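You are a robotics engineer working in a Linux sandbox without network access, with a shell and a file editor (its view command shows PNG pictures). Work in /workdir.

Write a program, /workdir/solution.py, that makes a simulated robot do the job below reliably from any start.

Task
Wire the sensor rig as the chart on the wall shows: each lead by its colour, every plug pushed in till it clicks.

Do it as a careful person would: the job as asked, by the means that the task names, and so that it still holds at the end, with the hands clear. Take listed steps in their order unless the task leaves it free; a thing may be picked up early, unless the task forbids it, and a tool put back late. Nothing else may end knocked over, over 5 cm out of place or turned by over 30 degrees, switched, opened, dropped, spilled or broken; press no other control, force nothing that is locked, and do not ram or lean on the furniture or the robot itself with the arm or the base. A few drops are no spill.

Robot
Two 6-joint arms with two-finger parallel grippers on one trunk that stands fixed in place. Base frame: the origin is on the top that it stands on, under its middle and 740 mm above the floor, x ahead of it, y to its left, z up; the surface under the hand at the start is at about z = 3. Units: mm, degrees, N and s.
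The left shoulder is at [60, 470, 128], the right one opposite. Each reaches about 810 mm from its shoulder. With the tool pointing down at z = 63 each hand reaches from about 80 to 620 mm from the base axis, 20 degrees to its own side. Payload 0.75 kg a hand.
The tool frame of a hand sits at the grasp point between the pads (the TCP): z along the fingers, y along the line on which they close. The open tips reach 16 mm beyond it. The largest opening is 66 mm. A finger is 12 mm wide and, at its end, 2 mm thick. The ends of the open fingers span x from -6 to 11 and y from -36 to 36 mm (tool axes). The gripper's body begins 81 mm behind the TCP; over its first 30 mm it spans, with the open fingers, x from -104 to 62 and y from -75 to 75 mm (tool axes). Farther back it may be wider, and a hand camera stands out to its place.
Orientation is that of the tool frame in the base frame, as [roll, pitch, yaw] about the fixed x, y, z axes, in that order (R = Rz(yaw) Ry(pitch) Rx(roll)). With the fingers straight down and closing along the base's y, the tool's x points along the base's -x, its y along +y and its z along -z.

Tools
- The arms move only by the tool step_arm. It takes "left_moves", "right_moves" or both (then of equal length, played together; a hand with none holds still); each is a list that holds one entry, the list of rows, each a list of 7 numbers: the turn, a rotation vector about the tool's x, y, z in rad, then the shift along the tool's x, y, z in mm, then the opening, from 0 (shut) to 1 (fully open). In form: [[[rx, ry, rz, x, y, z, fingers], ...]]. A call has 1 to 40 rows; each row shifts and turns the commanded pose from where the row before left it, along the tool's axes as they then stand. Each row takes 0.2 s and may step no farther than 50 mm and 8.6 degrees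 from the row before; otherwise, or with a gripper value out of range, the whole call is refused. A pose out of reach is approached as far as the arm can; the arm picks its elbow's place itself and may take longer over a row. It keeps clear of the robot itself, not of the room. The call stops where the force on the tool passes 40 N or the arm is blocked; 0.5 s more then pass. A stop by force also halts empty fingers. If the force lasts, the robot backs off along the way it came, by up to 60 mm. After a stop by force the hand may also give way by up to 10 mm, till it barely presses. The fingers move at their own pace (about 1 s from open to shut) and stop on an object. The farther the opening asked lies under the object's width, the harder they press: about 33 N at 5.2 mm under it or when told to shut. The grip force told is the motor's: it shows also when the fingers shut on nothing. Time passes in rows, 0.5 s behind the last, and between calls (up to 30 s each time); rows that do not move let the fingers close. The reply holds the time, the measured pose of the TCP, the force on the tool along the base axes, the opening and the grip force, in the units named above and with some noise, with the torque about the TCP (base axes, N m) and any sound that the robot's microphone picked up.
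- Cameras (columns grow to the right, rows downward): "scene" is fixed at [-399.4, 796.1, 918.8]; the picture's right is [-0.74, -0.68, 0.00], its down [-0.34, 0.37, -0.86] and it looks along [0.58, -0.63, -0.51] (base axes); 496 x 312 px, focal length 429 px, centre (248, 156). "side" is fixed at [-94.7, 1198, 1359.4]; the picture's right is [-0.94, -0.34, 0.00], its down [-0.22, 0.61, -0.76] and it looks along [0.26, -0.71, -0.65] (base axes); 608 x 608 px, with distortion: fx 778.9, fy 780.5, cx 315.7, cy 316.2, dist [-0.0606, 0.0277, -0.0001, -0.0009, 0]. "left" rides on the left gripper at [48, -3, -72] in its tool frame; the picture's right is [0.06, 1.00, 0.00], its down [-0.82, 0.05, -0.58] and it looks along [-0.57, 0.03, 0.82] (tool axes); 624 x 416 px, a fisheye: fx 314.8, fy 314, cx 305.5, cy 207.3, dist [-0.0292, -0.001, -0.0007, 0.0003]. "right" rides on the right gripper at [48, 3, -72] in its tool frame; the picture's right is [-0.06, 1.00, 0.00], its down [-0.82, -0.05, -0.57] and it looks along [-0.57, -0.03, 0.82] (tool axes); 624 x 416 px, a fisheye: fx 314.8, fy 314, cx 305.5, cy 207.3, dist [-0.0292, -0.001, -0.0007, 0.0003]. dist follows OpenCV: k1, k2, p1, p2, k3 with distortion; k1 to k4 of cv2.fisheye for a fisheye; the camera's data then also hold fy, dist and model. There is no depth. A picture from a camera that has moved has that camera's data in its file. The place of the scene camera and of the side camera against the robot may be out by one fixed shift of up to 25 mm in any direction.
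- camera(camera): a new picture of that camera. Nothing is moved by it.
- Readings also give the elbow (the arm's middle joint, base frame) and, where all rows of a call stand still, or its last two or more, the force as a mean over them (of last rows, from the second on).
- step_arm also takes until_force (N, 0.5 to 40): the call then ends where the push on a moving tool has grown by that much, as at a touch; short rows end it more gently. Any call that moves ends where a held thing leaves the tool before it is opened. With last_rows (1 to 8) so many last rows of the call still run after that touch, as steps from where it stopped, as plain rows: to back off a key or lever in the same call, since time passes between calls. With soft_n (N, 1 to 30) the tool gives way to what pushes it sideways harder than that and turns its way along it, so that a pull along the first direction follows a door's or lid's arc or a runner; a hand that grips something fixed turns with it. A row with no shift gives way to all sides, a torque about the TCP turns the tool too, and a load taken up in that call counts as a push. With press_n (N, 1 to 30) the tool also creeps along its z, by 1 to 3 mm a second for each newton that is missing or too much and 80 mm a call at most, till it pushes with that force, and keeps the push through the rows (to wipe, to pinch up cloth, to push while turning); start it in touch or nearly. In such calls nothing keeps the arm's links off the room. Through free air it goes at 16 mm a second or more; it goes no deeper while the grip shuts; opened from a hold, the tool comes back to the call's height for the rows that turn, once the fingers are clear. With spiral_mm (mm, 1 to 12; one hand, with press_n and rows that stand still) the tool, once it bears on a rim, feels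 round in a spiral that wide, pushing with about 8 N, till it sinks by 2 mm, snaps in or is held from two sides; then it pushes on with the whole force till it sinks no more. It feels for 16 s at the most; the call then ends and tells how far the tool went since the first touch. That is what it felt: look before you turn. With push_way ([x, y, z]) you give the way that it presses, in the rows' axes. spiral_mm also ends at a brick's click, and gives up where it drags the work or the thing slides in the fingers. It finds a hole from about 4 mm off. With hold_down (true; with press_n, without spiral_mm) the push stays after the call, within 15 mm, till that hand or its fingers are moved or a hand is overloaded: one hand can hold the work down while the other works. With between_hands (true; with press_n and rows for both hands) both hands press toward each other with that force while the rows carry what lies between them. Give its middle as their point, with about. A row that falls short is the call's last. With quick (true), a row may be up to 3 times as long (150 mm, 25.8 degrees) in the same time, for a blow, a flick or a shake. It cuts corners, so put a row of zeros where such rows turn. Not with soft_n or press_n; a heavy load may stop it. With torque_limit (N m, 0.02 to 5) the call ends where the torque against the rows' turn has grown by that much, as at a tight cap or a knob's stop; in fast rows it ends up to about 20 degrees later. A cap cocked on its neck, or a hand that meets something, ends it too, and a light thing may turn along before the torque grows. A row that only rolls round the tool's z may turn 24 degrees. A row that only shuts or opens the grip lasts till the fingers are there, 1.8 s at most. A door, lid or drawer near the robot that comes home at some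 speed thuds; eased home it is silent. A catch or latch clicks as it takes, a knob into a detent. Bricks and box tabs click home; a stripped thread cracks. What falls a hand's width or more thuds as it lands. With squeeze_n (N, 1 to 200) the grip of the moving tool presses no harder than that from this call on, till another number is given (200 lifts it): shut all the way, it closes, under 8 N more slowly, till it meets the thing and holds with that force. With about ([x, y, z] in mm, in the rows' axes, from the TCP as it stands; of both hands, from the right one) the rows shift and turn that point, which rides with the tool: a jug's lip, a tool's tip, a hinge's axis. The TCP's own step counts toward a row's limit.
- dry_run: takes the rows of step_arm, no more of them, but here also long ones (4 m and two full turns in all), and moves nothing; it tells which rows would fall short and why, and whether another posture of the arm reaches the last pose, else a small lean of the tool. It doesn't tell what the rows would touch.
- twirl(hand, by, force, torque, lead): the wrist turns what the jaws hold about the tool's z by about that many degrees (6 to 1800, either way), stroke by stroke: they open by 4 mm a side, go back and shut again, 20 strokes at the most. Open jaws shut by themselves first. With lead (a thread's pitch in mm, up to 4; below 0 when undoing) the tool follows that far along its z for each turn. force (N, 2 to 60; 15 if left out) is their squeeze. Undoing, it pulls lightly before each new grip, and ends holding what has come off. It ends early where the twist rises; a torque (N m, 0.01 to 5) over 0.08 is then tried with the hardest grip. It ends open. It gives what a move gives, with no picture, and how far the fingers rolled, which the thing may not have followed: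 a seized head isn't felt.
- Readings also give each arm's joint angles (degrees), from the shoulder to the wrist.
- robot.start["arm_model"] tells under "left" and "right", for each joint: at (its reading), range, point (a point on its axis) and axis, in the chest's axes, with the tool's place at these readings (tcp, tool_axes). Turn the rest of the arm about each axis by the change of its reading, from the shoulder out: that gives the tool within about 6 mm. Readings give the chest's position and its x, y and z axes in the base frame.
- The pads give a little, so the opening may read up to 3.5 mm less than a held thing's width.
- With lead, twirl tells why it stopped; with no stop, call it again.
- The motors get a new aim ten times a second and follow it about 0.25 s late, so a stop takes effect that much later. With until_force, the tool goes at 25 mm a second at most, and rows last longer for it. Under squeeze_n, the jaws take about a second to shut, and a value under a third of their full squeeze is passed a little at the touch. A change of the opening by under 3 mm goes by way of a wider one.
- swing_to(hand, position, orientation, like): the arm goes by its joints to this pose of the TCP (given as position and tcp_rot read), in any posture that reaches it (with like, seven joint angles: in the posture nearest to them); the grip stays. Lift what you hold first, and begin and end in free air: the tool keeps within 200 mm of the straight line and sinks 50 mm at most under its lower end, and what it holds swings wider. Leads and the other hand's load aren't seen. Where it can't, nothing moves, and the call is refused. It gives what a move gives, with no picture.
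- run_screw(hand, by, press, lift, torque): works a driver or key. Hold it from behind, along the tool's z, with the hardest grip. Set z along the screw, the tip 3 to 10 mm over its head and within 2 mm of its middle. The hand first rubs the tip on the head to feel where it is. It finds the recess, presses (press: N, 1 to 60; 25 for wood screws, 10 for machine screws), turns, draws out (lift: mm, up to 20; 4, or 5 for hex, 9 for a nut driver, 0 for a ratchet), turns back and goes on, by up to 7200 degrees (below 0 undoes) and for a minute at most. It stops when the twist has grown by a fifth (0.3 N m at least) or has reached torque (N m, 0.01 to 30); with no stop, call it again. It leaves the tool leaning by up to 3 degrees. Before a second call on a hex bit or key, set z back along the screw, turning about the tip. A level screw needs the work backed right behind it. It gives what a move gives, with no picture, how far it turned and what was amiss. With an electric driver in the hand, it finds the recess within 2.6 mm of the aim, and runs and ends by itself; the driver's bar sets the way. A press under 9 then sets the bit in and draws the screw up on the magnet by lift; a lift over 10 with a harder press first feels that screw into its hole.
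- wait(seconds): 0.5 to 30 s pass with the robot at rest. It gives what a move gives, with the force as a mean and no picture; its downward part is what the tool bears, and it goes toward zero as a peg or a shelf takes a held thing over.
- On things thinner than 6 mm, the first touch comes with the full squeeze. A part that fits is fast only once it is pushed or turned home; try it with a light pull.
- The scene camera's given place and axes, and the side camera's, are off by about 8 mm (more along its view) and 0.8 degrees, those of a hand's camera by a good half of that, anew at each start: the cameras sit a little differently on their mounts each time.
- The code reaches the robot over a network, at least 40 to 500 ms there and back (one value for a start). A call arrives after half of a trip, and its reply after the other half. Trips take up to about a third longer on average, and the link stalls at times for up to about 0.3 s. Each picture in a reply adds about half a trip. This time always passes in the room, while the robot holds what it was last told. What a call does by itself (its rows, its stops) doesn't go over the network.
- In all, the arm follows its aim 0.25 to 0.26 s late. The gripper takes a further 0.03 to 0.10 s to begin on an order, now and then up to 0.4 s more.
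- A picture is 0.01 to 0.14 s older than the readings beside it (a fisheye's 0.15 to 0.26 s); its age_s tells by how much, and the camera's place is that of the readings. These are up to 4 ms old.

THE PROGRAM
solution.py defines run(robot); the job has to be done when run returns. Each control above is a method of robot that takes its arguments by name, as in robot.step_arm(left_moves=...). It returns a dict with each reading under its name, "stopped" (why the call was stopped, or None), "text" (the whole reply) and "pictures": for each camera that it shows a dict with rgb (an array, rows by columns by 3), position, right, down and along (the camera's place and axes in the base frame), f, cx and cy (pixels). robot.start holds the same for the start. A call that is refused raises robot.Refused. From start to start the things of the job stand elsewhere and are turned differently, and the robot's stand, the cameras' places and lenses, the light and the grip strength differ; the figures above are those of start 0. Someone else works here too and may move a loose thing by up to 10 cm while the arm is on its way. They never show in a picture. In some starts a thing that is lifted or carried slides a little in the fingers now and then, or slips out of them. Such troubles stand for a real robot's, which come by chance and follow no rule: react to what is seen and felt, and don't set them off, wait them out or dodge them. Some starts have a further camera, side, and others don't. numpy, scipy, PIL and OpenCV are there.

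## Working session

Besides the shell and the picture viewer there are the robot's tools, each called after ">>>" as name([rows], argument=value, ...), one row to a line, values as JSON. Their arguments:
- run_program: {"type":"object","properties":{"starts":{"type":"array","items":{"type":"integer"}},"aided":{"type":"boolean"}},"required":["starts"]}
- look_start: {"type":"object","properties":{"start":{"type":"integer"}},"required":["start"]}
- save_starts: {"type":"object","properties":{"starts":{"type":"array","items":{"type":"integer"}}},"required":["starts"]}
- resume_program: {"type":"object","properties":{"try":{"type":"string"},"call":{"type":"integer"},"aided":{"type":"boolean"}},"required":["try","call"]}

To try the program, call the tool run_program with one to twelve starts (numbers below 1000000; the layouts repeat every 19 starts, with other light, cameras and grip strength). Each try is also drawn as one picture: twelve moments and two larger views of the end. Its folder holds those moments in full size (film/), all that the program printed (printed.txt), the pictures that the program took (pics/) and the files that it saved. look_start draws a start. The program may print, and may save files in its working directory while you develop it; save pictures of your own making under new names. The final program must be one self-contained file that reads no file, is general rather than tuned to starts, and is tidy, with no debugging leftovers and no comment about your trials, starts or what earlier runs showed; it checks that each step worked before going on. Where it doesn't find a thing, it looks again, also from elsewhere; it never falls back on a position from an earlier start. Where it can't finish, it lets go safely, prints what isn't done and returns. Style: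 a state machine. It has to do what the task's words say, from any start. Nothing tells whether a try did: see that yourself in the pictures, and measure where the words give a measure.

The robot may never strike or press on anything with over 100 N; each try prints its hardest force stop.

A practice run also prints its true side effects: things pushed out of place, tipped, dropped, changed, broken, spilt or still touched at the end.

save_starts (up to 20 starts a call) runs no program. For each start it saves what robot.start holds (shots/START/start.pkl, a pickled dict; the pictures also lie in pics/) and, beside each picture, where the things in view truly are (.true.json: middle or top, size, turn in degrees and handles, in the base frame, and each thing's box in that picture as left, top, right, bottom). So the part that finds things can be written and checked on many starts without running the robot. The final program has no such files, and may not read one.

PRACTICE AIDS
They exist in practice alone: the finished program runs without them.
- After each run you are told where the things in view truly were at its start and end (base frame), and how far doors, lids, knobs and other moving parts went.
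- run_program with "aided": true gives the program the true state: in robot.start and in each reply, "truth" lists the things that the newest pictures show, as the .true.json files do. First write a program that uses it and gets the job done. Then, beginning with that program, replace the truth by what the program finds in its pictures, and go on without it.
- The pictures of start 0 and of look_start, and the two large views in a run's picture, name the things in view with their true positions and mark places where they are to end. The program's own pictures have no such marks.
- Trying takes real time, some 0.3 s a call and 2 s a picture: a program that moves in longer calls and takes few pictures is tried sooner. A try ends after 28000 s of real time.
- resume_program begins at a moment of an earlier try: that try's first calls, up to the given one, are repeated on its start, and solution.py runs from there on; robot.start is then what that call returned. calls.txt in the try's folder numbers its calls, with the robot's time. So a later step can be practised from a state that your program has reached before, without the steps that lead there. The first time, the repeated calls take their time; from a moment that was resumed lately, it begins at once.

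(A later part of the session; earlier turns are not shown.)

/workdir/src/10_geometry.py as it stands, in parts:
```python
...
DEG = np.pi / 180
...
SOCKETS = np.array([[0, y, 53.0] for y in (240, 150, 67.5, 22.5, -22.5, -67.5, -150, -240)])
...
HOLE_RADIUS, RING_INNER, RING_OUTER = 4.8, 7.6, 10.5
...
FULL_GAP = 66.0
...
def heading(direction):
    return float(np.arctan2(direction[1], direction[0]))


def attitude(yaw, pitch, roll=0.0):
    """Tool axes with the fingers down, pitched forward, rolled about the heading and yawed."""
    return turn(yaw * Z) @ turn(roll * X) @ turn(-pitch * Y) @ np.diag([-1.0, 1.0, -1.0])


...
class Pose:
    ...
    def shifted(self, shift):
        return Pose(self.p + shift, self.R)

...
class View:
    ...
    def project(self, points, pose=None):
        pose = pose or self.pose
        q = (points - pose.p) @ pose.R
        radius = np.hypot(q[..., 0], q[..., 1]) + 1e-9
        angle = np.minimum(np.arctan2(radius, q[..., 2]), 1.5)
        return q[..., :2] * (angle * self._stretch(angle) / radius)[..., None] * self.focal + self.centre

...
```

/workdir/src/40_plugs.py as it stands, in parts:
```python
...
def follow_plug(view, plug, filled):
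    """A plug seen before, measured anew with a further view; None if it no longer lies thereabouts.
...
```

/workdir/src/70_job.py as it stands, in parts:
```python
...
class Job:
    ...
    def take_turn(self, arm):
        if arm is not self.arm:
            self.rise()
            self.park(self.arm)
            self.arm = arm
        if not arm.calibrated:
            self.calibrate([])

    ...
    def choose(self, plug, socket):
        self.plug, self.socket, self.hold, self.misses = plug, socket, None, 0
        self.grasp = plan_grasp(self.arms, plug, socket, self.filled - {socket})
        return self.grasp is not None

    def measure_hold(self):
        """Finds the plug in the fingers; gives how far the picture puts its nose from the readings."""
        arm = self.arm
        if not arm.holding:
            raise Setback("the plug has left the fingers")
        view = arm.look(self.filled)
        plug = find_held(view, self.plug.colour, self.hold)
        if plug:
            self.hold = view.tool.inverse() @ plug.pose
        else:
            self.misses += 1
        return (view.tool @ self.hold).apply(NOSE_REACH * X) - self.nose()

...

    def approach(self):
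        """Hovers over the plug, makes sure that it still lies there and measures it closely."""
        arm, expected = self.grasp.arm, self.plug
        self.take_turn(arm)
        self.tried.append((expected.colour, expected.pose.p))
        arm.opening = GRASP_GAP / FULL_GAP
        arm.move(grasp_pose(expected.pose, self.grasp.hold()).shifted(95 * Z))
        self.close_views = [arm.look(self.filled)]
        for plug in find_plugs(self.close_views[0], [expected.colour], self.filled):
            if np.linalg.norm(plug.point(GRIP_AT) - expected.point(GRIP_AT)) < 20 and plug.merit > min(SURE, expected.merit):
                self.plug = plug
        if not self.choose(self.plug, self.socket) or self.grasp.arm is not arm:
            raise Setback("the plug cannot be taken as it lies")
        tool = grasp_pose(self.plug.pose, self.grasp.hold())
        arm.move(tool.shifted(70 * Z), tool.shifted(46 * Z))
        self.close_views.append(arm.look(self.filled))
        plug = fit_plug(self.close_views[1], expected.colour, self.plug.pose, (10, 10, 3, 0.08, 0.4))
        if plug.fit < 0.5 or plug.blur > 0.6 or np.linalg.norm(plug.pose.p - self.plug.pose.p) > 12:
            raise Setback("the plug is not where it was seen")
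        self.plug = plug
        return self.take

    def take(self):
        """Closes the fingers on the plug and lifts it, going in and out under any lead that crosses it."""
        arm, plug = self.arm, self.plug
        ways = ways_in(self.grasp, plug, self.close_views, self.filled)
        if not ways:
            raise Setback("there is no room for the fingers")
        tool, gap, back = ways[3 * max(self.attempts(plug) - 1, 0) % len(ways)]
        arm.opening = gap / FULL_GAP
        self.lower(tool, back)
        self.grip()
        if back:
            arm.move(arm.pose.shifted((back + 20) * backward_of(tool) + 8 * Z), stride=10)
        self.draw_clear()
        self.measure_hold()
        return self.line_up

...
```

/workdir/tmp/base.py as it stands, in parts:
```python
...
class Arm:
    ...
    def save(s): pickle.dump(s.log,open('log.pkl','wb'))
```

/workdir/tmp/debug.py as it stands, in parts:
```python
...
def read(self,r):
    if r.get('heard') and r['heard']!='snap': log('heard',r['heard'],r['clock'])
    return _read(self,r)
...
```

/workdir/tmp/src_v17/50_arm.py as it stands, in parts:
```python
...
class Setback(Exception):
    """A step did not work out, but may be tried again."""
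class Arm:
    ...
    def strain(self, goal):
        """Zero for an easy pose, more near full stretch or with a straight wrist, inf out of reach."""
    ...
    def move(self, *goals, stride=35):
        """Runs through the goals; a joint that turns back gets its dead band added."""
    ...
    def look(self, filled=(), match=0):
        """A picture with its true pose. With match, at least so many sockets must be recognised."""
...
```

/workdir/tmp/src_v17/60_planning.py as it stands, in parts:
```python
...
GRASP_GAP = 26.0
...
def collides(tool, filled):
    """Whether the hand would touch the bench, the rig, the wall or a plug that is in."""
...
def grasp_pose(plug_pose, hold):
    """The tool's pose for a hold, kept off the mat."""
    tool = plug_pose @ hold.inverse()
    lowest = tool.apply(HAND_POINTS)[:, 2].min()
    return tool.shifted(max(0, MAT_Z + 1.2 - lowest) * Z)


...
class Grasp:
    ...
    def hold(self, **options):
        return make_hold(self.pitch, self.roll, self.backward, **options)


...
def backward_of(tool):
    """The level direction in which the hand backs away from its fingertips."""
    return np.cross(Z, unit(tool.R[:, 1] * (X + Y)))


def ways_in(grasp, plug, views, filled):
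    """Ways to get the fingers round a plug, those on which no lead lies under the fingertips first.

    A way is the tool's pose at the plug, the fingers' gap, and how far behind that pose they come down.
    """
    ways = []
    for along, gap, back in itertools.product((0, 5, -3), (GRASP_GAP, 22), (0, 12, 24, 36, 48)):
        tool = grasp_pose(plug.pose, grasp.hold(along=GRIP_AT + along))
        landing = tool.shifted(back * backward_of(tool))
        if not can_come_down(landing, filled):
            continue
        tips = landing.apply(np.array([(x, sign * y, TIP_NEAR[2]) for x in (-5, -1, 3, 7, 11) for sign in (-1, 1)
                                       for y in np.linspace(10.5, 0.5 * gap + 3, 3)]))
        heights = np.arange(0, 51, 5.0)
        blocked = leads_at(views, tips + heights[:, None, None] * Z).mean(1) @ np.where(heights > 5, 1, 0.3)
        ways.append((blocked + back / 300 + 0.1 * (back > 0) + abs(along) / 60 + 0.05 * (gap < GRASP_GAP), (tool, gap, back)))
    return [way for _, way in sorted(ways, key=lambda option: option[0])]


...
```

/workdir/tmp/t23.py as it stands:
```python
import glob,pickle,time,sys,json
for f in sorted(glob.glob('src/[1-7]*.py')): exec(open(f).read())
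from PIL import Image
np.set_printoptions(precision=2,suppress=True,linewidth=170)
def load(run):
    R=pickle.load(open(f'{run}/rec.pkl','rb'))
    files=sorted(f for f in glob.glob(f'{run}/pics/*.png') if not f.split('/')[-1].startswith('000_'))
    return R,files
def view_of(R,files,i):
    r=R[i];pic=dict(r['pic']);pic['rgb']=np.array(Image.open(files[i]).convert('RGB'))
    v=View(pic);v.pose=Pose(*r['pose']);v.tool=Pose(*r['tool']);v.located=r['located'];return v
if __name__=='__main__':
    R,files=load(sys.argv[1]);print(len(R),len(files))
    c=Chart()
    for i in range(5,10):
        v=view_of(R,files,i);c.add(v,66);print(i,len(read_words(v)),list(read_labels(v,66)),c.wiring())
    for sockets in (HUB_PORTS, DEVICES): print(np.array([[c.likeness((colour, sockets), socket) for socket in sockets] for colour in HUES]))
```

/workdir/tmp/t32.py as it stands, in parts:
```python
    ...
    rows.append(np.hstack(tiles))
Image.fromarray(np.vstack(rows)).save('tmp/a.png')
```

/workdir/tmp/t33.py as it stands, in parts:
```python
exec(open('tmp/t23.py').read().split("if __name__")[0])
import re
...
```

```bash
cd /workdir && python3 - <<'E'
p='src/70_job.py';s=open(p).read()
old=s[s.index("    def approach(self):"):s.index("    def take(self):")]
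new='''    def approach(self):
        """Hovers over the plug, makes sure that it still lies there and measures it closely."""
        arm, attempts = self.grasp.arm, self.attempts(self.plug)
        self.take_turn(arm)
        self.tried.append((self.plug.colour, self.plug.pose.p))
        self.close_views = []
        arm.opening = GRASP_GAP / FULL_GAP
        arm.move(plan_side_view(arm, grasp_pose(self.plug.pose, self.grasp.hold()), self.filled, (-1) ** attempts))
        self.follow()
        if not self.choose(self.plug, self.socket) or self.grasp.arm is not arm:
            raise Setback("the plug cannot be taken as it lies")
        tool = grasp_pose(self.plug.pose, self.grasp.hold())
        arm.move(tool.shifted(70 * Z), tool.shifted(46 * Z))
        if not self.follow() and attempts < 2:
            raise Setback("the plug is not where it was seen")
        return self.take

'''
s=s.replace(old,new)
s=s.replace('''    def measure_hold(self):''','''    def follow(self):
        """Takes a close picture of the chosen plug; tells whether it shows there."""
        self.close_views.append(self.arm.look(self.filled))
        plug = follow_plug(self.close_views[-1], self.plug, self.filled)
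        self.plug = plug or self.plug
        return plug is not None

    def measure_hold(self):''')
open(p,'w').write(s)
p='src/60_planning.py';s=open(p).read()
s=s.replace('''def ways_in(''','''def plan_side_view(arm, tool, filled, side):
    """A pose high over a grasp and to one side of it, so that the heights of plug and leads show."""
    back = backward_of(tool)
    for aside in (45 * side, -45 * side, 0):
        pose = Pose(tool.p + 105 * Z + aside * np.cross(Z, back), attitude(heading(-back), 12 * DEG))
        if not collides(pose, filled) and arm.strain(pose) < 1:
            return pose
    return tool.shifted(95 * Z)


def ways_in(''')
open(p,'w').write(s)
E
grep -h -B3 -A3 "no click" runs/017_start25/log.txt runs/017_start30/log.txt runs/014_start9/log.txt | cut -c1-170 | head -60; cat src/20_calibration.py
```

```text
129s pic19 approach [-185.2   14.1   11.6] tilt -1 fit 0.94 clutter 0.00
140s pic20 take gap 14.0 hold [-11.   -0.3  22.5]
155s pic21 line_up entry [-0.6  1.2  0.9] bias [ 0.  -3.1  0.2] hold [-11.   -0.3  22.3] pitch 32 roll 7 F 23
!! push: no click with the nose -1 mm in
166s pic22 push entry [-46.9  -3.9  18.2] bias [ 0.  -3.1  0.2] hold [-10.5  -0.1  23.1] pitch 32 roll 7 F 8
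177s pic23 line_up entry [-3.4  0.7  0.2] bias [0.2 0.3 0.3] hold [-10.9  -0.2  23.6] pitch 31 roll 7 F 8
188s pic23 push entry [10.7 -0.7 -0.2] bias [0.2 0.3 0.3] hold [-10.9  -0.2  23.6] pitch 32 roll 7 F 13
--
188s pic24 approach [-91.7 203.5  11.2] tilt -2 fit 0.94 clutter 0.00
204s pic25 take gap 13.0 hold [-11.6  -0.5  19.6]
222s pic26 line_up entry [-2.   0.3  0.5] bias [ 0.1 -0.1 -0.2] hold [-11.4  -0.6  19.4] pitch 31 roll 0 F 18
!! push: no click with the nose -1 mm in
234s pic27 push entry [-44.4  -3.4  21.9] bias [ 0.1 -0.1 -0.2] hold [-11.6  -0.5  19.6] pitch 32 roll 0 F 8
254s pic28 line_up entry [-1.1  0.3  0.4] bias [ 0.2 -0.1 -0.1] hold [-11.7  -0.7  19.7] pitch 31 roll 0 F 8
269s pic28 push entry [ 9.5 -0.8  0.4] bias [ 0.2 -0.1 -0.1] hold [-11.7  -0.7  19.7] pitch 31 roll 0 F 16
--
# back 0 gap 26 err [-0.3 -3.1  0.3]
378s pic39 take gap 13.2 hold [-10.7  -0.3  19.5]
399s pic40 line_up entry [-1.4  0.6 -0.2] bias [-0.1 -1.9  0.3] hold [-10.5  -0.3  19.3] pitch 34 roll 0 F 23
!! push: no click with the nose -1 mm in
411s pic41 push entry [-45.1  -1.6  33.4] bias [-0.1 -1.9  0.3] hold [-10.6  -0.3  19.4] pitch 36 roll 0 F 8
432s pic42 line_up entry [-1.9 -2.7 -1.2] bias [0.  0.6 0.2] hold [-10.6  -0.3  19.5] pitch 34 roll 0 F 8
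!! push: no click with the nose -1 mm in
445s pic43 push entry [-46.1   1.7  29.3] bias [0.  0.6 0.2] hold [-10.8  -0.4  20. ] pitch 35 roll 0 F 8
461s pic44 line_up entry [-2.4  0.3  0.6] bias [-0.   0.3  0.1] hold [-10.3  -0.3  19.4] pitch 35 roll 0 F 8
480s pic44 push entry [ 8.7 -0.3  4.4] bias [-0.   0.3  0.1] hold [-10.3  -0.3  19.4] pitch 35 roll 0 F 20
--
231s pic27 approach [-188.1   -1.4   11.8] tilt -1 fit 0.94 clutter 0.00
242s pic28 take gap 13.9 hold [-11.5  -0.3  20. ]
259s pic29 line_up entry [-2.  -1.   1.7] bias [-0.  -4.1 -0. ] hold [-11.2  -0.3  19.6] pitch 33 roll 7 F 23
!! push: no click with the nose -2 mm in
270s pic30 push entry [-42.6  -4.6  21.9] bias [-0.  -4.1 -0. ] hold [-11.1  -0.3  19.5] pitch 33 roll 7 F 8
282s pic31 line_up entry [-3.9  0.4 -0.4] bias [ 0.   0.1 -0.2] hold [-11.3  -0.3  19.7] pitch 33 roll 7 F 8
296s pic31 push entry [ 9.9 -1.2  1.2] bias [ 0.   0.1 -0.2] hold [-11.3  -0.3  19.7] pitch 33 roll 7 F 16
# ---------------------------------------------------------------- kinematics and calibration

class Chain:
    """An arm's kinematics in the base frame, as its motors read it."""

    def __init__(self, start, side):
        model = start["arm_model"][side]
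        self.used = [i for i, axis in enumerate(model["axis"]) if np.linalg.norm(axis) > 0.5]
        chest = Pose(np.array(start["chest position"], float), np.array(start["chest axes"], float).T)
        self.home = np.radians(model["at"])[self.used]
        self.limits = np.radians(model["range"])[self.used]
        self.points = chest.apply(np.array(model["point"]))[self.used]
        self.axes = unit((np.array(model["axis"]) @ chest.R.T)[self.used])
        self.tool = chest @ Pose(np.array(model["tcp"], float), nearest_rotation(np.array(model["tool_axes"]).T))

    def links(self, q):
        """The tool's pose, and each joint's axis and a point on it."""
        R, shift = np.eye(3), np.zeros(3)
        axes, points = np.empty((6, 3)), np.empty((6, 3))
        for j, joint in enumerate(turn(self.axes * (q - self.home)[:, None])):
            axes[j], points[j] = R @ self.axes[j], R @ self.points[j] + shift
            R = R @ joint
            shift = points[j] - R @ self.points[j]
        return Pose(shift, R) @ self.tool, axes, points

    def pose(self, q):
        return self.links(q)[0]

    def jacobian(self, q, point=None):
        pose, axes, points = self.links(q)
        return np.vstack([np.cross(axes, (pose.p if point is None else point) - points).T, axes.T])

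    def solve(self, goal, q):
        """The joint angles near q that come closest to the goal, and the miss in mm."""
        scale = np.array([1, 1, 1, 200, 200, 200.0])
        for _ in range(40):
            miss = self.pose(q).step_to(goal) * scale
            if np.abs(miss).max() < 0.01:
                break
            J = self.jacobian(q) * scale[:, None]
            step = np.linalg.solve(J.T @ J + 25 * np.eye(6), J.T @ miss)
            q = np.clip(q + step / max(1, np.abs(step).max() / 0.4), *self.limits.T)
        return q, float(np.linalg.norm(miss))

    def loads(self, q):
        """Rough torques (N m) that the arm's own weight puts on its joints."""
        pose, axes, points = self.links(q)
        masses = ((1, 0.8, 0.25 * points[1] + 0.75 * points[2]), (2, 0.75, 0.5 * (points[2] + points[4])),
                  (5, 0.9, pose.p - 115 * pose.R[:, 2]))
        torques = np.zeros(6)
        for last, mass, centre in masses:
            n = last + 1
            torques[:n] += mass * 9.8e-3 * (np.cross(centre - points[:n], -Z) * axes[:n]).sum(1)
        return torques


class Calibration:
    """Estimates where the rig stands and how each arm and camera differ from their readings.

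    Unknowns: the rig's place and yaw in the base frame and, for each arm, the joints' offsets,
    the joints' flex under the arm's weight, the camera's shift and turn on its mount and the
    arm's shift and turn on its seat.
    """
    RIG_SPREAD = np.array([70, 150, 2, 8 * DEG])
    OFFSET_SPREAD = np.array([1.2, 1.2, 1.2, 3, 2, 3]) * DEG
    FLEX_SPREAD = np.array([1e-3, 0.15, 0.2, 0.3, 0.4, 1e-3]) * DEG
    MOUNT_SPREAD = np.r_[[5.0] * 3, [0.6 * DEG] * 3]
    SEAT_SPREAD = np.r_[[1.0] * 3, [0.5 * DEG] * 3]
    UNMODELLED = np.diag(np.r_[[0.6] * 3, [0.12 * DEG] * 3] ** 2)

    def __init__(self, start):
        self.chains, self.mounts, self.first = {}, {}, {}
        for n, side in enumerate(("right", "left")):
            self.chains[side] = Chain(start, side)
            self.mounts[side] = read_pose(start, side).inverse() @ View(start["pictures"][side]).reported
            self.first[side] = 4 + 24 * n
        arm = np.r_[self.OFFSET_SPREAD, self.FLEX_SPREAD, self.MOUNT_SPREAD, self.SEAT_SPREAD]
        self.prior_weight = np.diag(np.r_[self.RIG_SPREAD, arm, arm] ** -2.0)
        self.prior = np.zeros(len(self.prior_weight))
        self.x = self.prior.copy()
        self.covariance = np.linalg.inv(self.prior_weight)
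        self.sightings = []

    def assume_rig(self, x, y):
        self.sightings = []
        self.prior[:2] = x, y
        self.x = self.prior.copy()
        self.covariance = np.linalg.inv(self.prior_weight)

    @property
    def base(self):
        """The base frame, seen from the rig's."""
        return Pose(self.x[:3], turn(self.x[3] * Z)).inverse()

    def _part(self, side, part):
        return slice(self.first[side] + 6 * part, self.first[side] + 6 * part + 6)

    def _bend(self, side, q):
        return self.x[self._part(side, 0)] + self.x[self._part(side, 1)] * self.chains[side].loads(q)

    def mount(self, side):
        return self.mounts[side].nudged(self.x[self._part(side, 2)])

    def seat(self, side):
        """The frame of an arm's readings, seen from the rig's."""
        foot = Pose(self.chains[side].points[0], np.eye(3))
        return self.base @ foot.nudged(self.x[self._part(side, 3)]) @ foot.inverse()

    def tool(self, side, q):
        """The tool's true pose at these readings."""
        return self.seat(side) @ self.chains[side].pose(q + self._bend(side, q))

    def joints(self, side, goal, q):
        """The readings near q that put the tool truly at the goal, and the miss in mm."""
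        goal = self.seat(side).inverse() @ goal
        for _ in range(2):
            bent, miss = self.chains[side].solve(goal, q + self._bend(side, q))
            q = bent - self._bend(side, bent)
        return q, miss

    def camera(self, side, q):
        """The camera's true pose at these readings, and its derivative by the unknowns."""
        chain, base = self.chains[side], self.seat(side)
        bent = q + self._bend(side, q)
        tool = chain.pose(bent)
        camera = tool @ self.mount(side)
        A = np.zeros((6, len(self.x)))
        J = np.kron(np.eye(2), base.R) @ chain.jacobian(bent, camera.p)
        A[:, self._part(side, 0)] = J
        A[:, self._part(side, 1)] = J * chain.loads(q)
        A[:, self._part(side, 2)] = np.kron(np.eye(2), base.R @ tool.R)
        swing = np.block([[np.eye(3), np.cross(camera.p - chain.points[0], np.eye(3))], [np.zeros((3, 3)), np.eye(3)]])
        A[:, self._part(side, 3)] = np.kron(np.eye(2), base.R) @ swing
        camera = base @ camera
        A[:3, :3] = -base.R
        A[:, 3] = -np.r_[np.cross(Z, camera.p), Z]
        return camera, A

    def expect(self, side, q):
        camera, A = self.camera(side, q)
        return camera, A @ self.covariance @ A.T + self.UNMODELLED

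    def add_mount(self, side, step, weight):
        """Takes in the mount's error as measured from the fingers."""
        part = self._part(side, 2)
        self.prior[part] = self.x[part] = step
        self.prior_weight[part, part] = weight
        self.solve()

    def add_sighting(self, side, q, pose, weight):
        """Takes in a camera pose measured from the rig's face, which is too low to tell its pitch well."""
        swing = np.r_[np.cross(Y, pose.p - 65 * Z), Y] * 0.5 * DEG
        noise = self.UNMODELLED + np.outer(swing, swing)
        self.sightings.append((side, q, pose, weight @ np.linalg.inv(np.eye(6) + noise @ weight)))
        self.solve()

    def solve(self):
        for _ in range(6):
            H, b = self.prior_weight.copy(), self.prior_weight @ (self.prior - self.x)
            for n, (side, q, pose, weight) in enumerate(self.sightings):
                camera, A = self.camera(side, q)
                miss = camera.step_to(pose)
                if 3 < n < len(self.sightings) - 1:
                    weight = weight / (1 + miss @ weight @ miss / 30)
                H += A.T @ weight @ A
                b += A.T @ weight @ miss
            self.covariance = np.linalg.inv(H)
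            step = self.covariance @ b
            self.x = self.x + step
            if step @ H @ step < 20:
                break


def read_pose(reading, side):
    R = Rotation.from_euler("xyz", reading[side + "_tcp_rot"], degrees=True).as_matrix()
    return Pose(np.array(reading[side + "_position"], float), R)


def finger_outline(gap):
    """Points, tangents and outward directions on the fingertips' outline, in the tool frame."""
    points, tangents, outward = [], [], []
    for sign in (-1, 1):
        sides = ((TIP_NEAR, TIP_FAR, np.linspace(0.15, 0.85, 8), -Y),
                 (TIP_FAR, FINGER_FAR, np.linspace(0.05, 1, 16), -Y),
                 (TIP_NEAR + TIP_THICKNESS * Y, FINGER_NEAR, np.linspace(0.1, 1, 12), X + 0.5 * Z))
        for a, b, shares, out in sides:
            mirror = np.array([1, sign, 1])
            points.append((a + shares[:, None] * (b - a) + 0.5 * gap * Y) * mirror)
            tangents.append(np.tile(unit(b - a) * mirror, (len(shares), 1)))
            outward.append(np.tile(unit(out) * mirror, (len(shares), 1)))
    return np.vstack(points), np.vstack(tangents), np.vstack(outward)


def measure_mount(views, nominal, gap):
    """The camera's error on its mount and the weight of it, from views of the open fingers."""
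    view = copy.copy(views[0])
    image = np.max([v.grey for v in views], axis=0)
    points, tangents, outward = finger_outline(gap)
    sight = points - nominal.p
    across = unit(np.cross(tangents, sight))
    across *= np.sign((across * outward).sum(1))[:, None]
    shifts = np.array(list(itertools.product(np.arange(-15, 15.1, 1.25), repeat=3)))
    view.pose = nominal
    inner = view.sample(image, (points - across)[None] - shifts[:, None])
    outer = view.sample(image, (points + across)[None] - shifts[:, None])
    step = np.r_[shifts[np.clip((outer - inner) / (outer + inner + 10), -0.1, 0.3).mean(1).argmax()], np.zeros(3)]
    prior = np.diag(Calibration.MOUNT_SPREAD ** -2.0)
    for reach in (2, 1.5, 1, 0.7):
        view.pose = nominal.nudged(step)
        edges = find_edges(view, image, points, tangents, across, reach, 1)
        usable = edges.slope > 4
        if usable.sum() < 40:
            return None
        pixels, J = view.pose_jacobian(points, view.pose)
        misses, J = edges.misses(pixels), np.einsum("na,nab->nb", edges.normals, J)
        weighted = J.T * robust_weights(misses, usable) / 8
        step = step - np.linalg.solve(weighted @ J + prior, weighted @ misses + prior @ step)
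    if np.mean(usable & (np.abs(misses) < 0.8)) < 0.6:
        return None
    return step, weighted @ J + prior
```

```bash
cd /workdir && cat src/30_rig.py | sed -n 1,175p; cat > tmp/t34.py <<'E'
exec(open('tmp/t23.py').read().split("if __name__")[0])
tiles=[]
for a in sys.argv[1:]:
    run,n=a.split(':');R,files=load('runs/'+run);v=view_of(R,files,int(n)-1)
    im=cv2.resize(np.clip(v.rgb,0,255).astype(np.uint8),None,fx=1.5,fy=1.5,interpolation=cv2.INTER_CUBIC)
    an=np.linspace(0,6.28,24)
    for s in SOCKETS:
        for r in (HOLE_RADIUS,RING_OUTER):
            for q in v.project(s+r*np.c_[0*an,np.cos(an),np.sin(an)]): cv2.circle(im,tuple(((q+.5)*1.5).astype(int).tolist()),1,(255,0,255),-1)
    im=np.ascontiguousarray(im[::-1,::-1][0:560,230:700]);cv2.putText(im,a+str(v.located),(5,15),0,.5,(255,255,0));tiles.append(im)
Image.fromarray(np.vstack([np.hstack(tiles[i:i+3]) for i in range(0,len(tiles),3)])).save('tmp/a.png')
E
python3 tmp/t34.py 017_start25:21 014_start9:29 017_start30:40 017_start25:23 017_start30:26 017_start30:42
```

```text
# ---------------------------------------------------------------- seeing the rig

def socket_candidates(view):
    """Pixels that look like a dark hole in a lighter ring on the rig's face, with their scores."""
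    half_width, half_height = 480, 110
    corner = np.array([0, half_width, SOCKETS[0, 2] + half_height])
    face = view.sample(view.grey, grid(corner, -Y, -Z, 2 * half_width, 2 * half_height))
    response = np.zeros_like(face)
    for scale in (0.72, 0.85, 1.0, 1.17, 1.37):
        size = int(11 * scale) + 1
        v, u = np.mgrid[-size:size + 1, -size:size + 1] / scale
        radius, angle = np.hypot(u, v), np.arctan2(v, u)
        ring = (radius > RING_INNER) & (radius < RING_OUTER - 0.5)
        masks = [radius < HOLE_RADIUS - 1.2] + [ring & (np.cos(angle - k * np.pi / 4) > 0.9) for k in range(8)]
        hole, *sectors = [cv2.filter2D(face, -1, (m / m.sum()).astype(np.float32)) for m in masks]
        dimmest = np.min(sectors, axis=0)
        response = np.maximum(response, (dimmest - hole) / (dimmest + hole + 20))
    response = cv2.GaussianBlur(response, (0, 0), 0.8)
    v, u = np.nonzero((response == ndimage.maximum_filter(response, 13)) & (response > 0.12))
    best = np.argsort(-response[v, u])[:24]
    v, u = v[best], u[best]
    return view.project(corner - np.outer(u, Y) - np.outer(v, Z)), response[v, u]


def match_sockets(view, covariance):
    """Pairs the row of sockets with the candidates: their count and the camera pose they give."""
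    found, scores = socket_candidates(view)
    if len(found) < 2:
        return 0, view.pose
    root, noise = np.linalg.cholesky(covariance), 2.0
    expected, J = view.pose_jacobian(SOCKETS, view.pose)
    J = J @ root / noise
    offsets = (found[None] - expected[:, None]) / noise

    def distances(x, spread):
        miss = offsets - (J @ x)[:, None]
        weight = np.linalg.inv(J @ spread @ J.transpose(0, 2, 1) + np.eye(2))
        return np.einsum("ika,iab,ikb->ik", miss, weight, miss)

    best_score, best = -np.inf, []
    for a, b in itertools.combinations(np.argwhere(distances(np.zeros(6), np.eye(6)) < 12), 2):
        if not 0 < b[0] - a[0] < 3 or a[1] == b[1]:
            continue
        pairs = np.array([a, b])
        while True:
            rows, misses = J[pairs[:, 0]].reshape(-1, 6), offsets[pairs[:, 0], pairs[:, 1]].ravel()
            spread = np.linalg.inv(rows.T @ rows + np.eye(6))
            x = spread @ rows.T @ misses
            cost = x @ x + np.sum((misses - rows @ x) ** 2)
            if cost > 60:
                break
            distance = distances(x, spread)
            more = np.array([(i, row.argmin()) for i, row in enumerate(distance) if row.min() < 9])
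            if len(more) <= len(pairs):
                break
            pairs = more
        score = np.sum(5 + 6 * scores[pairs[:, 1]]) - 0.5 * cost
        if score > best_score:
            best_score, best = score, pairs
    if len(best) == 0:
        return 0, view.pose
    x = np.zeros(6)
    for _ in range(5):
        pixels, J = view.pose_jacobian(SOCKETS[best[:, 0]], view.pose.nudged(root @ x))
        rows, misses = J.reshape(-1, 6) @ root, (found[best[:, 1]] - pixels).ravel()
        x = x + np.linalg.solve(rows.T @ rows + np.eye(6), rows.T @ misses - x)
    return len(best), view.pose.nudged(root @ x)


def face_outlines():
    """The edges on the rig's face: points, tangents, outward directions, outline numbers, kinds.

    Kinds: 0 a label's edge, 1 a hole, 2 a ring's inner edge, 3 a ring's outer edge.
    """
    outlines = []
    for y, half in [(SOCKETS[i, 1], 30.0) for i in DEVICES] + [(0.0, 92.0)]:
        along = np.arange(-half + 2, half - 1, 2.0)[:, None]
        up = np.arange(LABEL_BOTTOM + 2.5, LABEL_TOP - 2, 2.0)[:, None]
        for z, out in ((LABEL_BOTTOM, -Z), (LABEL_TOP, Z)):
            outlines.append(((y + along) * Y + z * Z, Y, out, 0))
        for sign in (-1, 1):
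            outlines.append(((y + sign * half) * Y + up * Z, Z, sign * Y, 0))
    angles = np.arange(24)[:, None] * np.pi / 12
    radial = np.cos(angles) * Y + np.sin(angles) * Z
    for socket in SOCKETS:
        for kind, radius in ((1, HOLE_RADIUS), (2, RING_INNER), (3, RING_OUTER)):
            outlines.append((socket + radius * radial, np.cross(X, radial), radial, kind))
    columns = [(p, np.broadcast_to(t, p.shape), np.broadcast_to(o, p.shape), np.full(len(p), n), np.full(len(p), kind))
               for n, (p, t, o, kind) in enumerate(outlines)]
    return [np.concatenate(column) for column in zip(*columns)]


FACE_OUTLINES = face_outlines()


def hidden_by_fingers(view, points, gap):
    """Which points lie behind the fingers or at their edges."""
    to_tool = view.tool.inverse()
    eye, points = to_tool.apply(view.pose.p), to_tool.apply(points)
    sight = points - eye
    hidden = np.zeros(len(points), bool)
    for x in (TIP_FAR[0] - 4, TIP_NEAR[0] + 2):
        share = (x - eye[0]) / np.minimum(sight[:, 0], -1e-6)
        hit = eye + share[:, None] * sight
        height = TIP_NEAR[2] + 1.5 - hit[:, 2]
        aside = np.abs(hit[:, 1]) - 0.5 * gap
        beside_blade = (aside > 2.5 + 0.45 * height) & (hit[:, 2] > FINGER_NEAR[2] + 3)
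        hidden |= (share < 1) & (height > 0) & (aside > -1) & ~beside_blade
    return hidden


def face_shift(view, points, outward, outline, kind):
    """The shift along the face that lays its outlines best on the picture."""
    steps = np.arange(-4.8, 4.9, 0.6)
    shifts = np.array([y * Y + z * Z for y in steps for z in steps])
    inner, outer = [view.sample(view.grey, (points + 0.8 * s * outward)[None] + shifts[:, None]) for s in (-1, 1)]
    contrast = np.clip((outer - inner) / (outer + inner + 20), -0.3, 0.3)
    score = -0.1 * np.linalg.norm(shifts, axis=1)
    for number in np.unique(outline):
        total = contrast[:, outline == number].sum(1)
        score += {0: -total, 1: total}.get(kind[outline == number][0], np.abs(total))
    return shifts[score.argmax()]


def fit_face(view, covariance, gap, filled):
    """Refines the camera's pose on the face's edges; gives the pose they ask for and its weight.

    The edges' apparent positions are biased by blur, so one bias for each kind is fitted as well.
    """
    expected = view.pose
    points = FACE_OUTLINES[0]
    keep = view.inside(view.project(points)) & ~hidden_by_fingers(view, points, gap)
    for socket in filled:
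        keep &= (FACE_OUTLINES[4] == 0) | (np.linalg.norm(points - SOCKETS[socket], axis=1) > 12)
    if keep.sum() < 20:
        return None
    points, tangents, outward, outline, kind = [column[keep] for column in FACE_OUTLINES]
    shift = face_shift(view, points, outward, outline, kind)
    view.pose = expected.shifted(-shift)
    prior = np.linalg.inv(covariance + np.outer(np.r_[shift, 0, 0, 0], np.r_[shift, 0, 0, 0]))
    ring_sign = np.where(kind == 2, 1, -1)
    biases = np.eye(4)[kind]
    bias_prior = np.diag(np.r_[np.zeros(6), np.array([0.25, 0.6, 0.6, 0.6]) ** -2.0])
    bias = np.zeros(4)
    for reach in (1.8, 1.3, 1.0, 0.8):
        bright, dark = [find_edges(view, view.grey, points, tangents, outward, reach, s * ring_sign) for s in (1, -1)]
        votes = np.bincount(outline, bright.slope - dark.slope)[outline]
        rising = np.where(kind == 0, -1, np.where(kind == 1, 1, ring_sign * np.where(votes >= 0, 1, -1)))
        edges = find_edges(view, view.grey, points, tangents, outward, reach, rising)
        usable = edges.slope > 3
        if usable.sum() < 20:
            view.pose = expected
            return None
        for _ in range(2):
            pixels, J = view.pose_jacobian(points, view.pose)
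            J = np.hstack([np.einsum("na,nab->nb", edges.normals, J), biases])
            misses = edges.misses(pixels) + biases @ bias
            weighted = J.T * robust_weights(misses, usable) * np.minimum(edges.slope / 12, 1) ** 2 / 5
            H, b = weighted @ J + bias_prior, weighted @ misses + bias_prior @ np.r_[np.zeros(6), bias]
            H[:6, :6] += prior
            b[:6] += prior @ expected.step_to(view.pose)
            step = -np.linalg.solve(H, b)
            view.pose, bias = view.pose.nudged(step[:6]), bias + step[6:]
    good = usable & (np.abs(misses) < 0.8)
    if good.sum() < max(20, 0.5 * usable.sum()):
        view.pose = expected
        return None
    weight = H[:6, :6] - prior - H[:6, 6:] @ np.linalg.solve(H[6:, 6:], H[6:, :6])
    pull = np.linalg.solve(weight + 0.01 * prior, prior @ expected.step_to(view.pose))
    return view.pose.nudged(pull), weight
```

View /workdir/tmp/a.png

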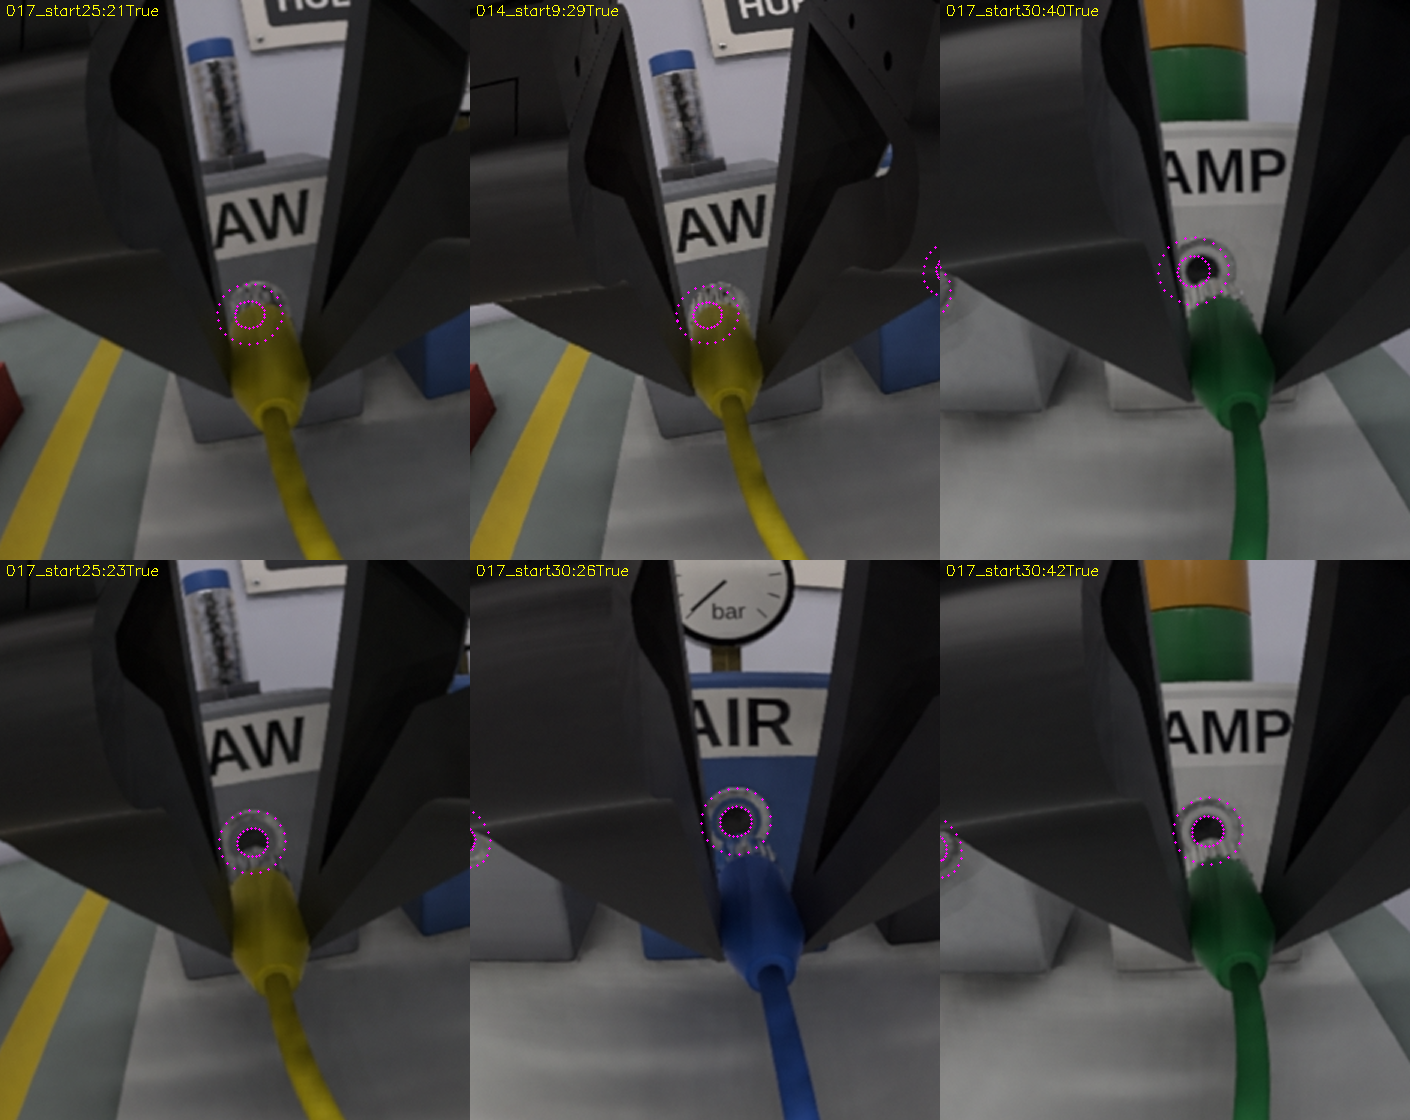

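>>> save_starts(starts=[23,25,26,27,29,30])

```text
shots/23: start.pkl, pics/000_scene.true.json, pics/000_right.true.json, pics/000_left.true.json, pics/000_side.true.json
shots/25: start.pkl, pics/000_scene.true.json, pics/000_right.true.json, pics/000_left.true.json, pics/000_side.true.json
shots/26: start.pkl, pics/000_scene.true.json, pics/000_right.true.json, pics/000_left.true.json, pics/000_side.true.json
shots/27: start.pkl, pics/000_scene.true.json, pics/000_right.true.json, pics/000_left.true.json, pics/000_side.true.json
shots/29: start.pkl, pics/000_scene.true.json, pics/000_right.true.json, pics/000_left.true.json, pics/000_side.true.json
shots/30: start.pkl, pics/000_scene.true.json, pics/000_right.true.json, pics/000_left.true.json, pics/000_side.true.json
```

```bash
cd /workdir && ls shots; cat src/35_chart.py
```

```text
0
1
10
11
12
13
14
15
16
17
18
2
23
25
26
27
29
3
30
4
5
6
7
8
9
# ---------------------------------------------------------------- reading the chart

WALL_X = 150.0


def lettering(ink):
    """Crops an image to its ink and scales it to a common size and contrast; None if it is blank."""
    paper, full = np.percentile(ink, [30, 98])
    if full - paper < 15:
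        return None
    rows, columns = np.nonzero(ink > 0.5 * (paper + full))
    crop = ink[rows.min():rows.max() + 1, columns.min():columns.max() + 1]
    patch = cv2.GaussianBlur(cv2.resize(crop, (48, 16), interpolation=cv2.INTER_AREA), (0, 0), 0.8).ravel()
    return unit(patch - patch.mean() + 1e-6)


def read_labels(view, gap):
    """The lettering over each socket whose label the view shows whole."""
    labels = {}
    for socket, centre in enumerate(SOCKETS):
        half = 12 if socket in HUB_PORTS else 29
        corner = np.array([0, centre[1] + half, LABEL_TOP - 2])
        points = grid(corner, -0.25 * Y, -0.25 * Z, 8 * half, int(4 * (LABEL_TOP - LABEL_BOTTOM - 4)))
        probes = points[::9, ::9].reshape(-1, 3)
        if view.inside(view.project(probes)).all() and not hidden_by_fingers(view, probes, gap).any():
            letters = lettering(-view.sample(view.grey, points))
            if letters is not None:
                labels[socket] = letters
    return labels


def chart_line(wall, colour):
    """The row and the end columns of a lead's line on the chart."""
    strength = chroma(wall, colour)
    regions, _ = ndimage.label(strength > np.maximum(18, 0.3 * wall.mean(2)))
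    lines = [((rows.start + rows.stop) // 2, columns.start, columns.stop) for rows, columns in ndimage.find_objects(regions)
             if columns.stop - columns.start > max(100, 5 * (rows.stop - rows.start))]
    return lines[0] if len(lines) == 1 else None


def chart_box(grey, boxes, row, column):
    """The inside of the dark box at a pixel, if that is a whole box."""
    if not 0 <= column < boxes.shape[1] or not boxes[row, column]:
        return None
    box = boxes == boxes[row, column]
    rows, columns = ndimage.find_objects(box.astype(int))[0]
    inside = grey[rows.start + 6:rows.stop - 6, columns.start + 6:columns.stop - 6]
    return inside if box[rows, columns].mean() > 0.85 and 1.5 < inside.shape[1] / max(len(inside), 1) < 5 else None


def last_word(ink):
    """The part of a line of text behind its widest space."""
    inked = np.flatnonzero((ink > np.percentile(ink, [30, 98]).mean()).any(0))
    space = np.diff(inked).argmax()
    return ink[:, (inked[space] + inked[space + 1]) // 2:]


def read_words(view):
    """The lettering that a view shows at the lines' ends, by colour and by the kind of socket named."""
    wall = view.sample(view.rgb, grid(np.array([WALL_X, 330, 560]), -0.6 * Y, -0.6 * Z, 1100, 720))
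    grey = wall.mean(2)
    words = {}
    for colour in HUES:
        line = chart_line(wall, colour)
        if line is None:
            continue
        row, left, right = line
        paper = np.median(grey[row + 12:row + 24, left:right])
        dark = (grey < 0.55 * paper) & (np.ptp(wall, axis=2) < 0.15 * paper)
        boxes, _ = ndimage.label(ndimage.binary_fill_holes(dark))
        for sockets, column in ((HUB_PORTS, left - 20), (DEVICES, right + 20)):
            box = chart_box(grey, boxes, row, column)
            if box is not None and lettering(box) is not None:
                words[colour, sockets] = lettering(last_word(box) if sockets == HUB_PORTS else box)
    return {end: letters for end, letters in words.items() if letters is not None}


class Chart:
    """Collects the chart's words and the rig's labels from several views, and pairs them."""

    def __init__(self):
        self.words, self.labels = defaultdict(list), defaultdict(list)

    def add(self, view, gap):
        for end, letters in read_words(view).items():
            self.words[end].append(letters)
        for socket, letters in read_labels(view, gap).items():
            self.labels[socket].append(letters)

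    def likeness(self, end, socket):
        return max((word @ label for word in self.words[end] for label in self.labels[socket]), default=0)

    def wiring(self):
        """The colour that the chart gives each socket; empty while that is in doubt."""
        wiring, rows = {}, np.arange(len(HUES))
        for sockets in (HUB_PORTS, DEVICES):
            table = np.array([[self.likeness((colour, sockets), socket) for socket in sockets] for colour in HUES])
            second, best = sorted(itertools.permutations(rows), key=lambda order: table[rows, order].sum())[-2:]
            if table[rows, best].min() < 0.55 or table[rows, best].sum() < table[rows, second].sum() + 0.2:
                return {}
            wiring.update(zip((sockets[i] for i in best), HUES))
        return wiring
```

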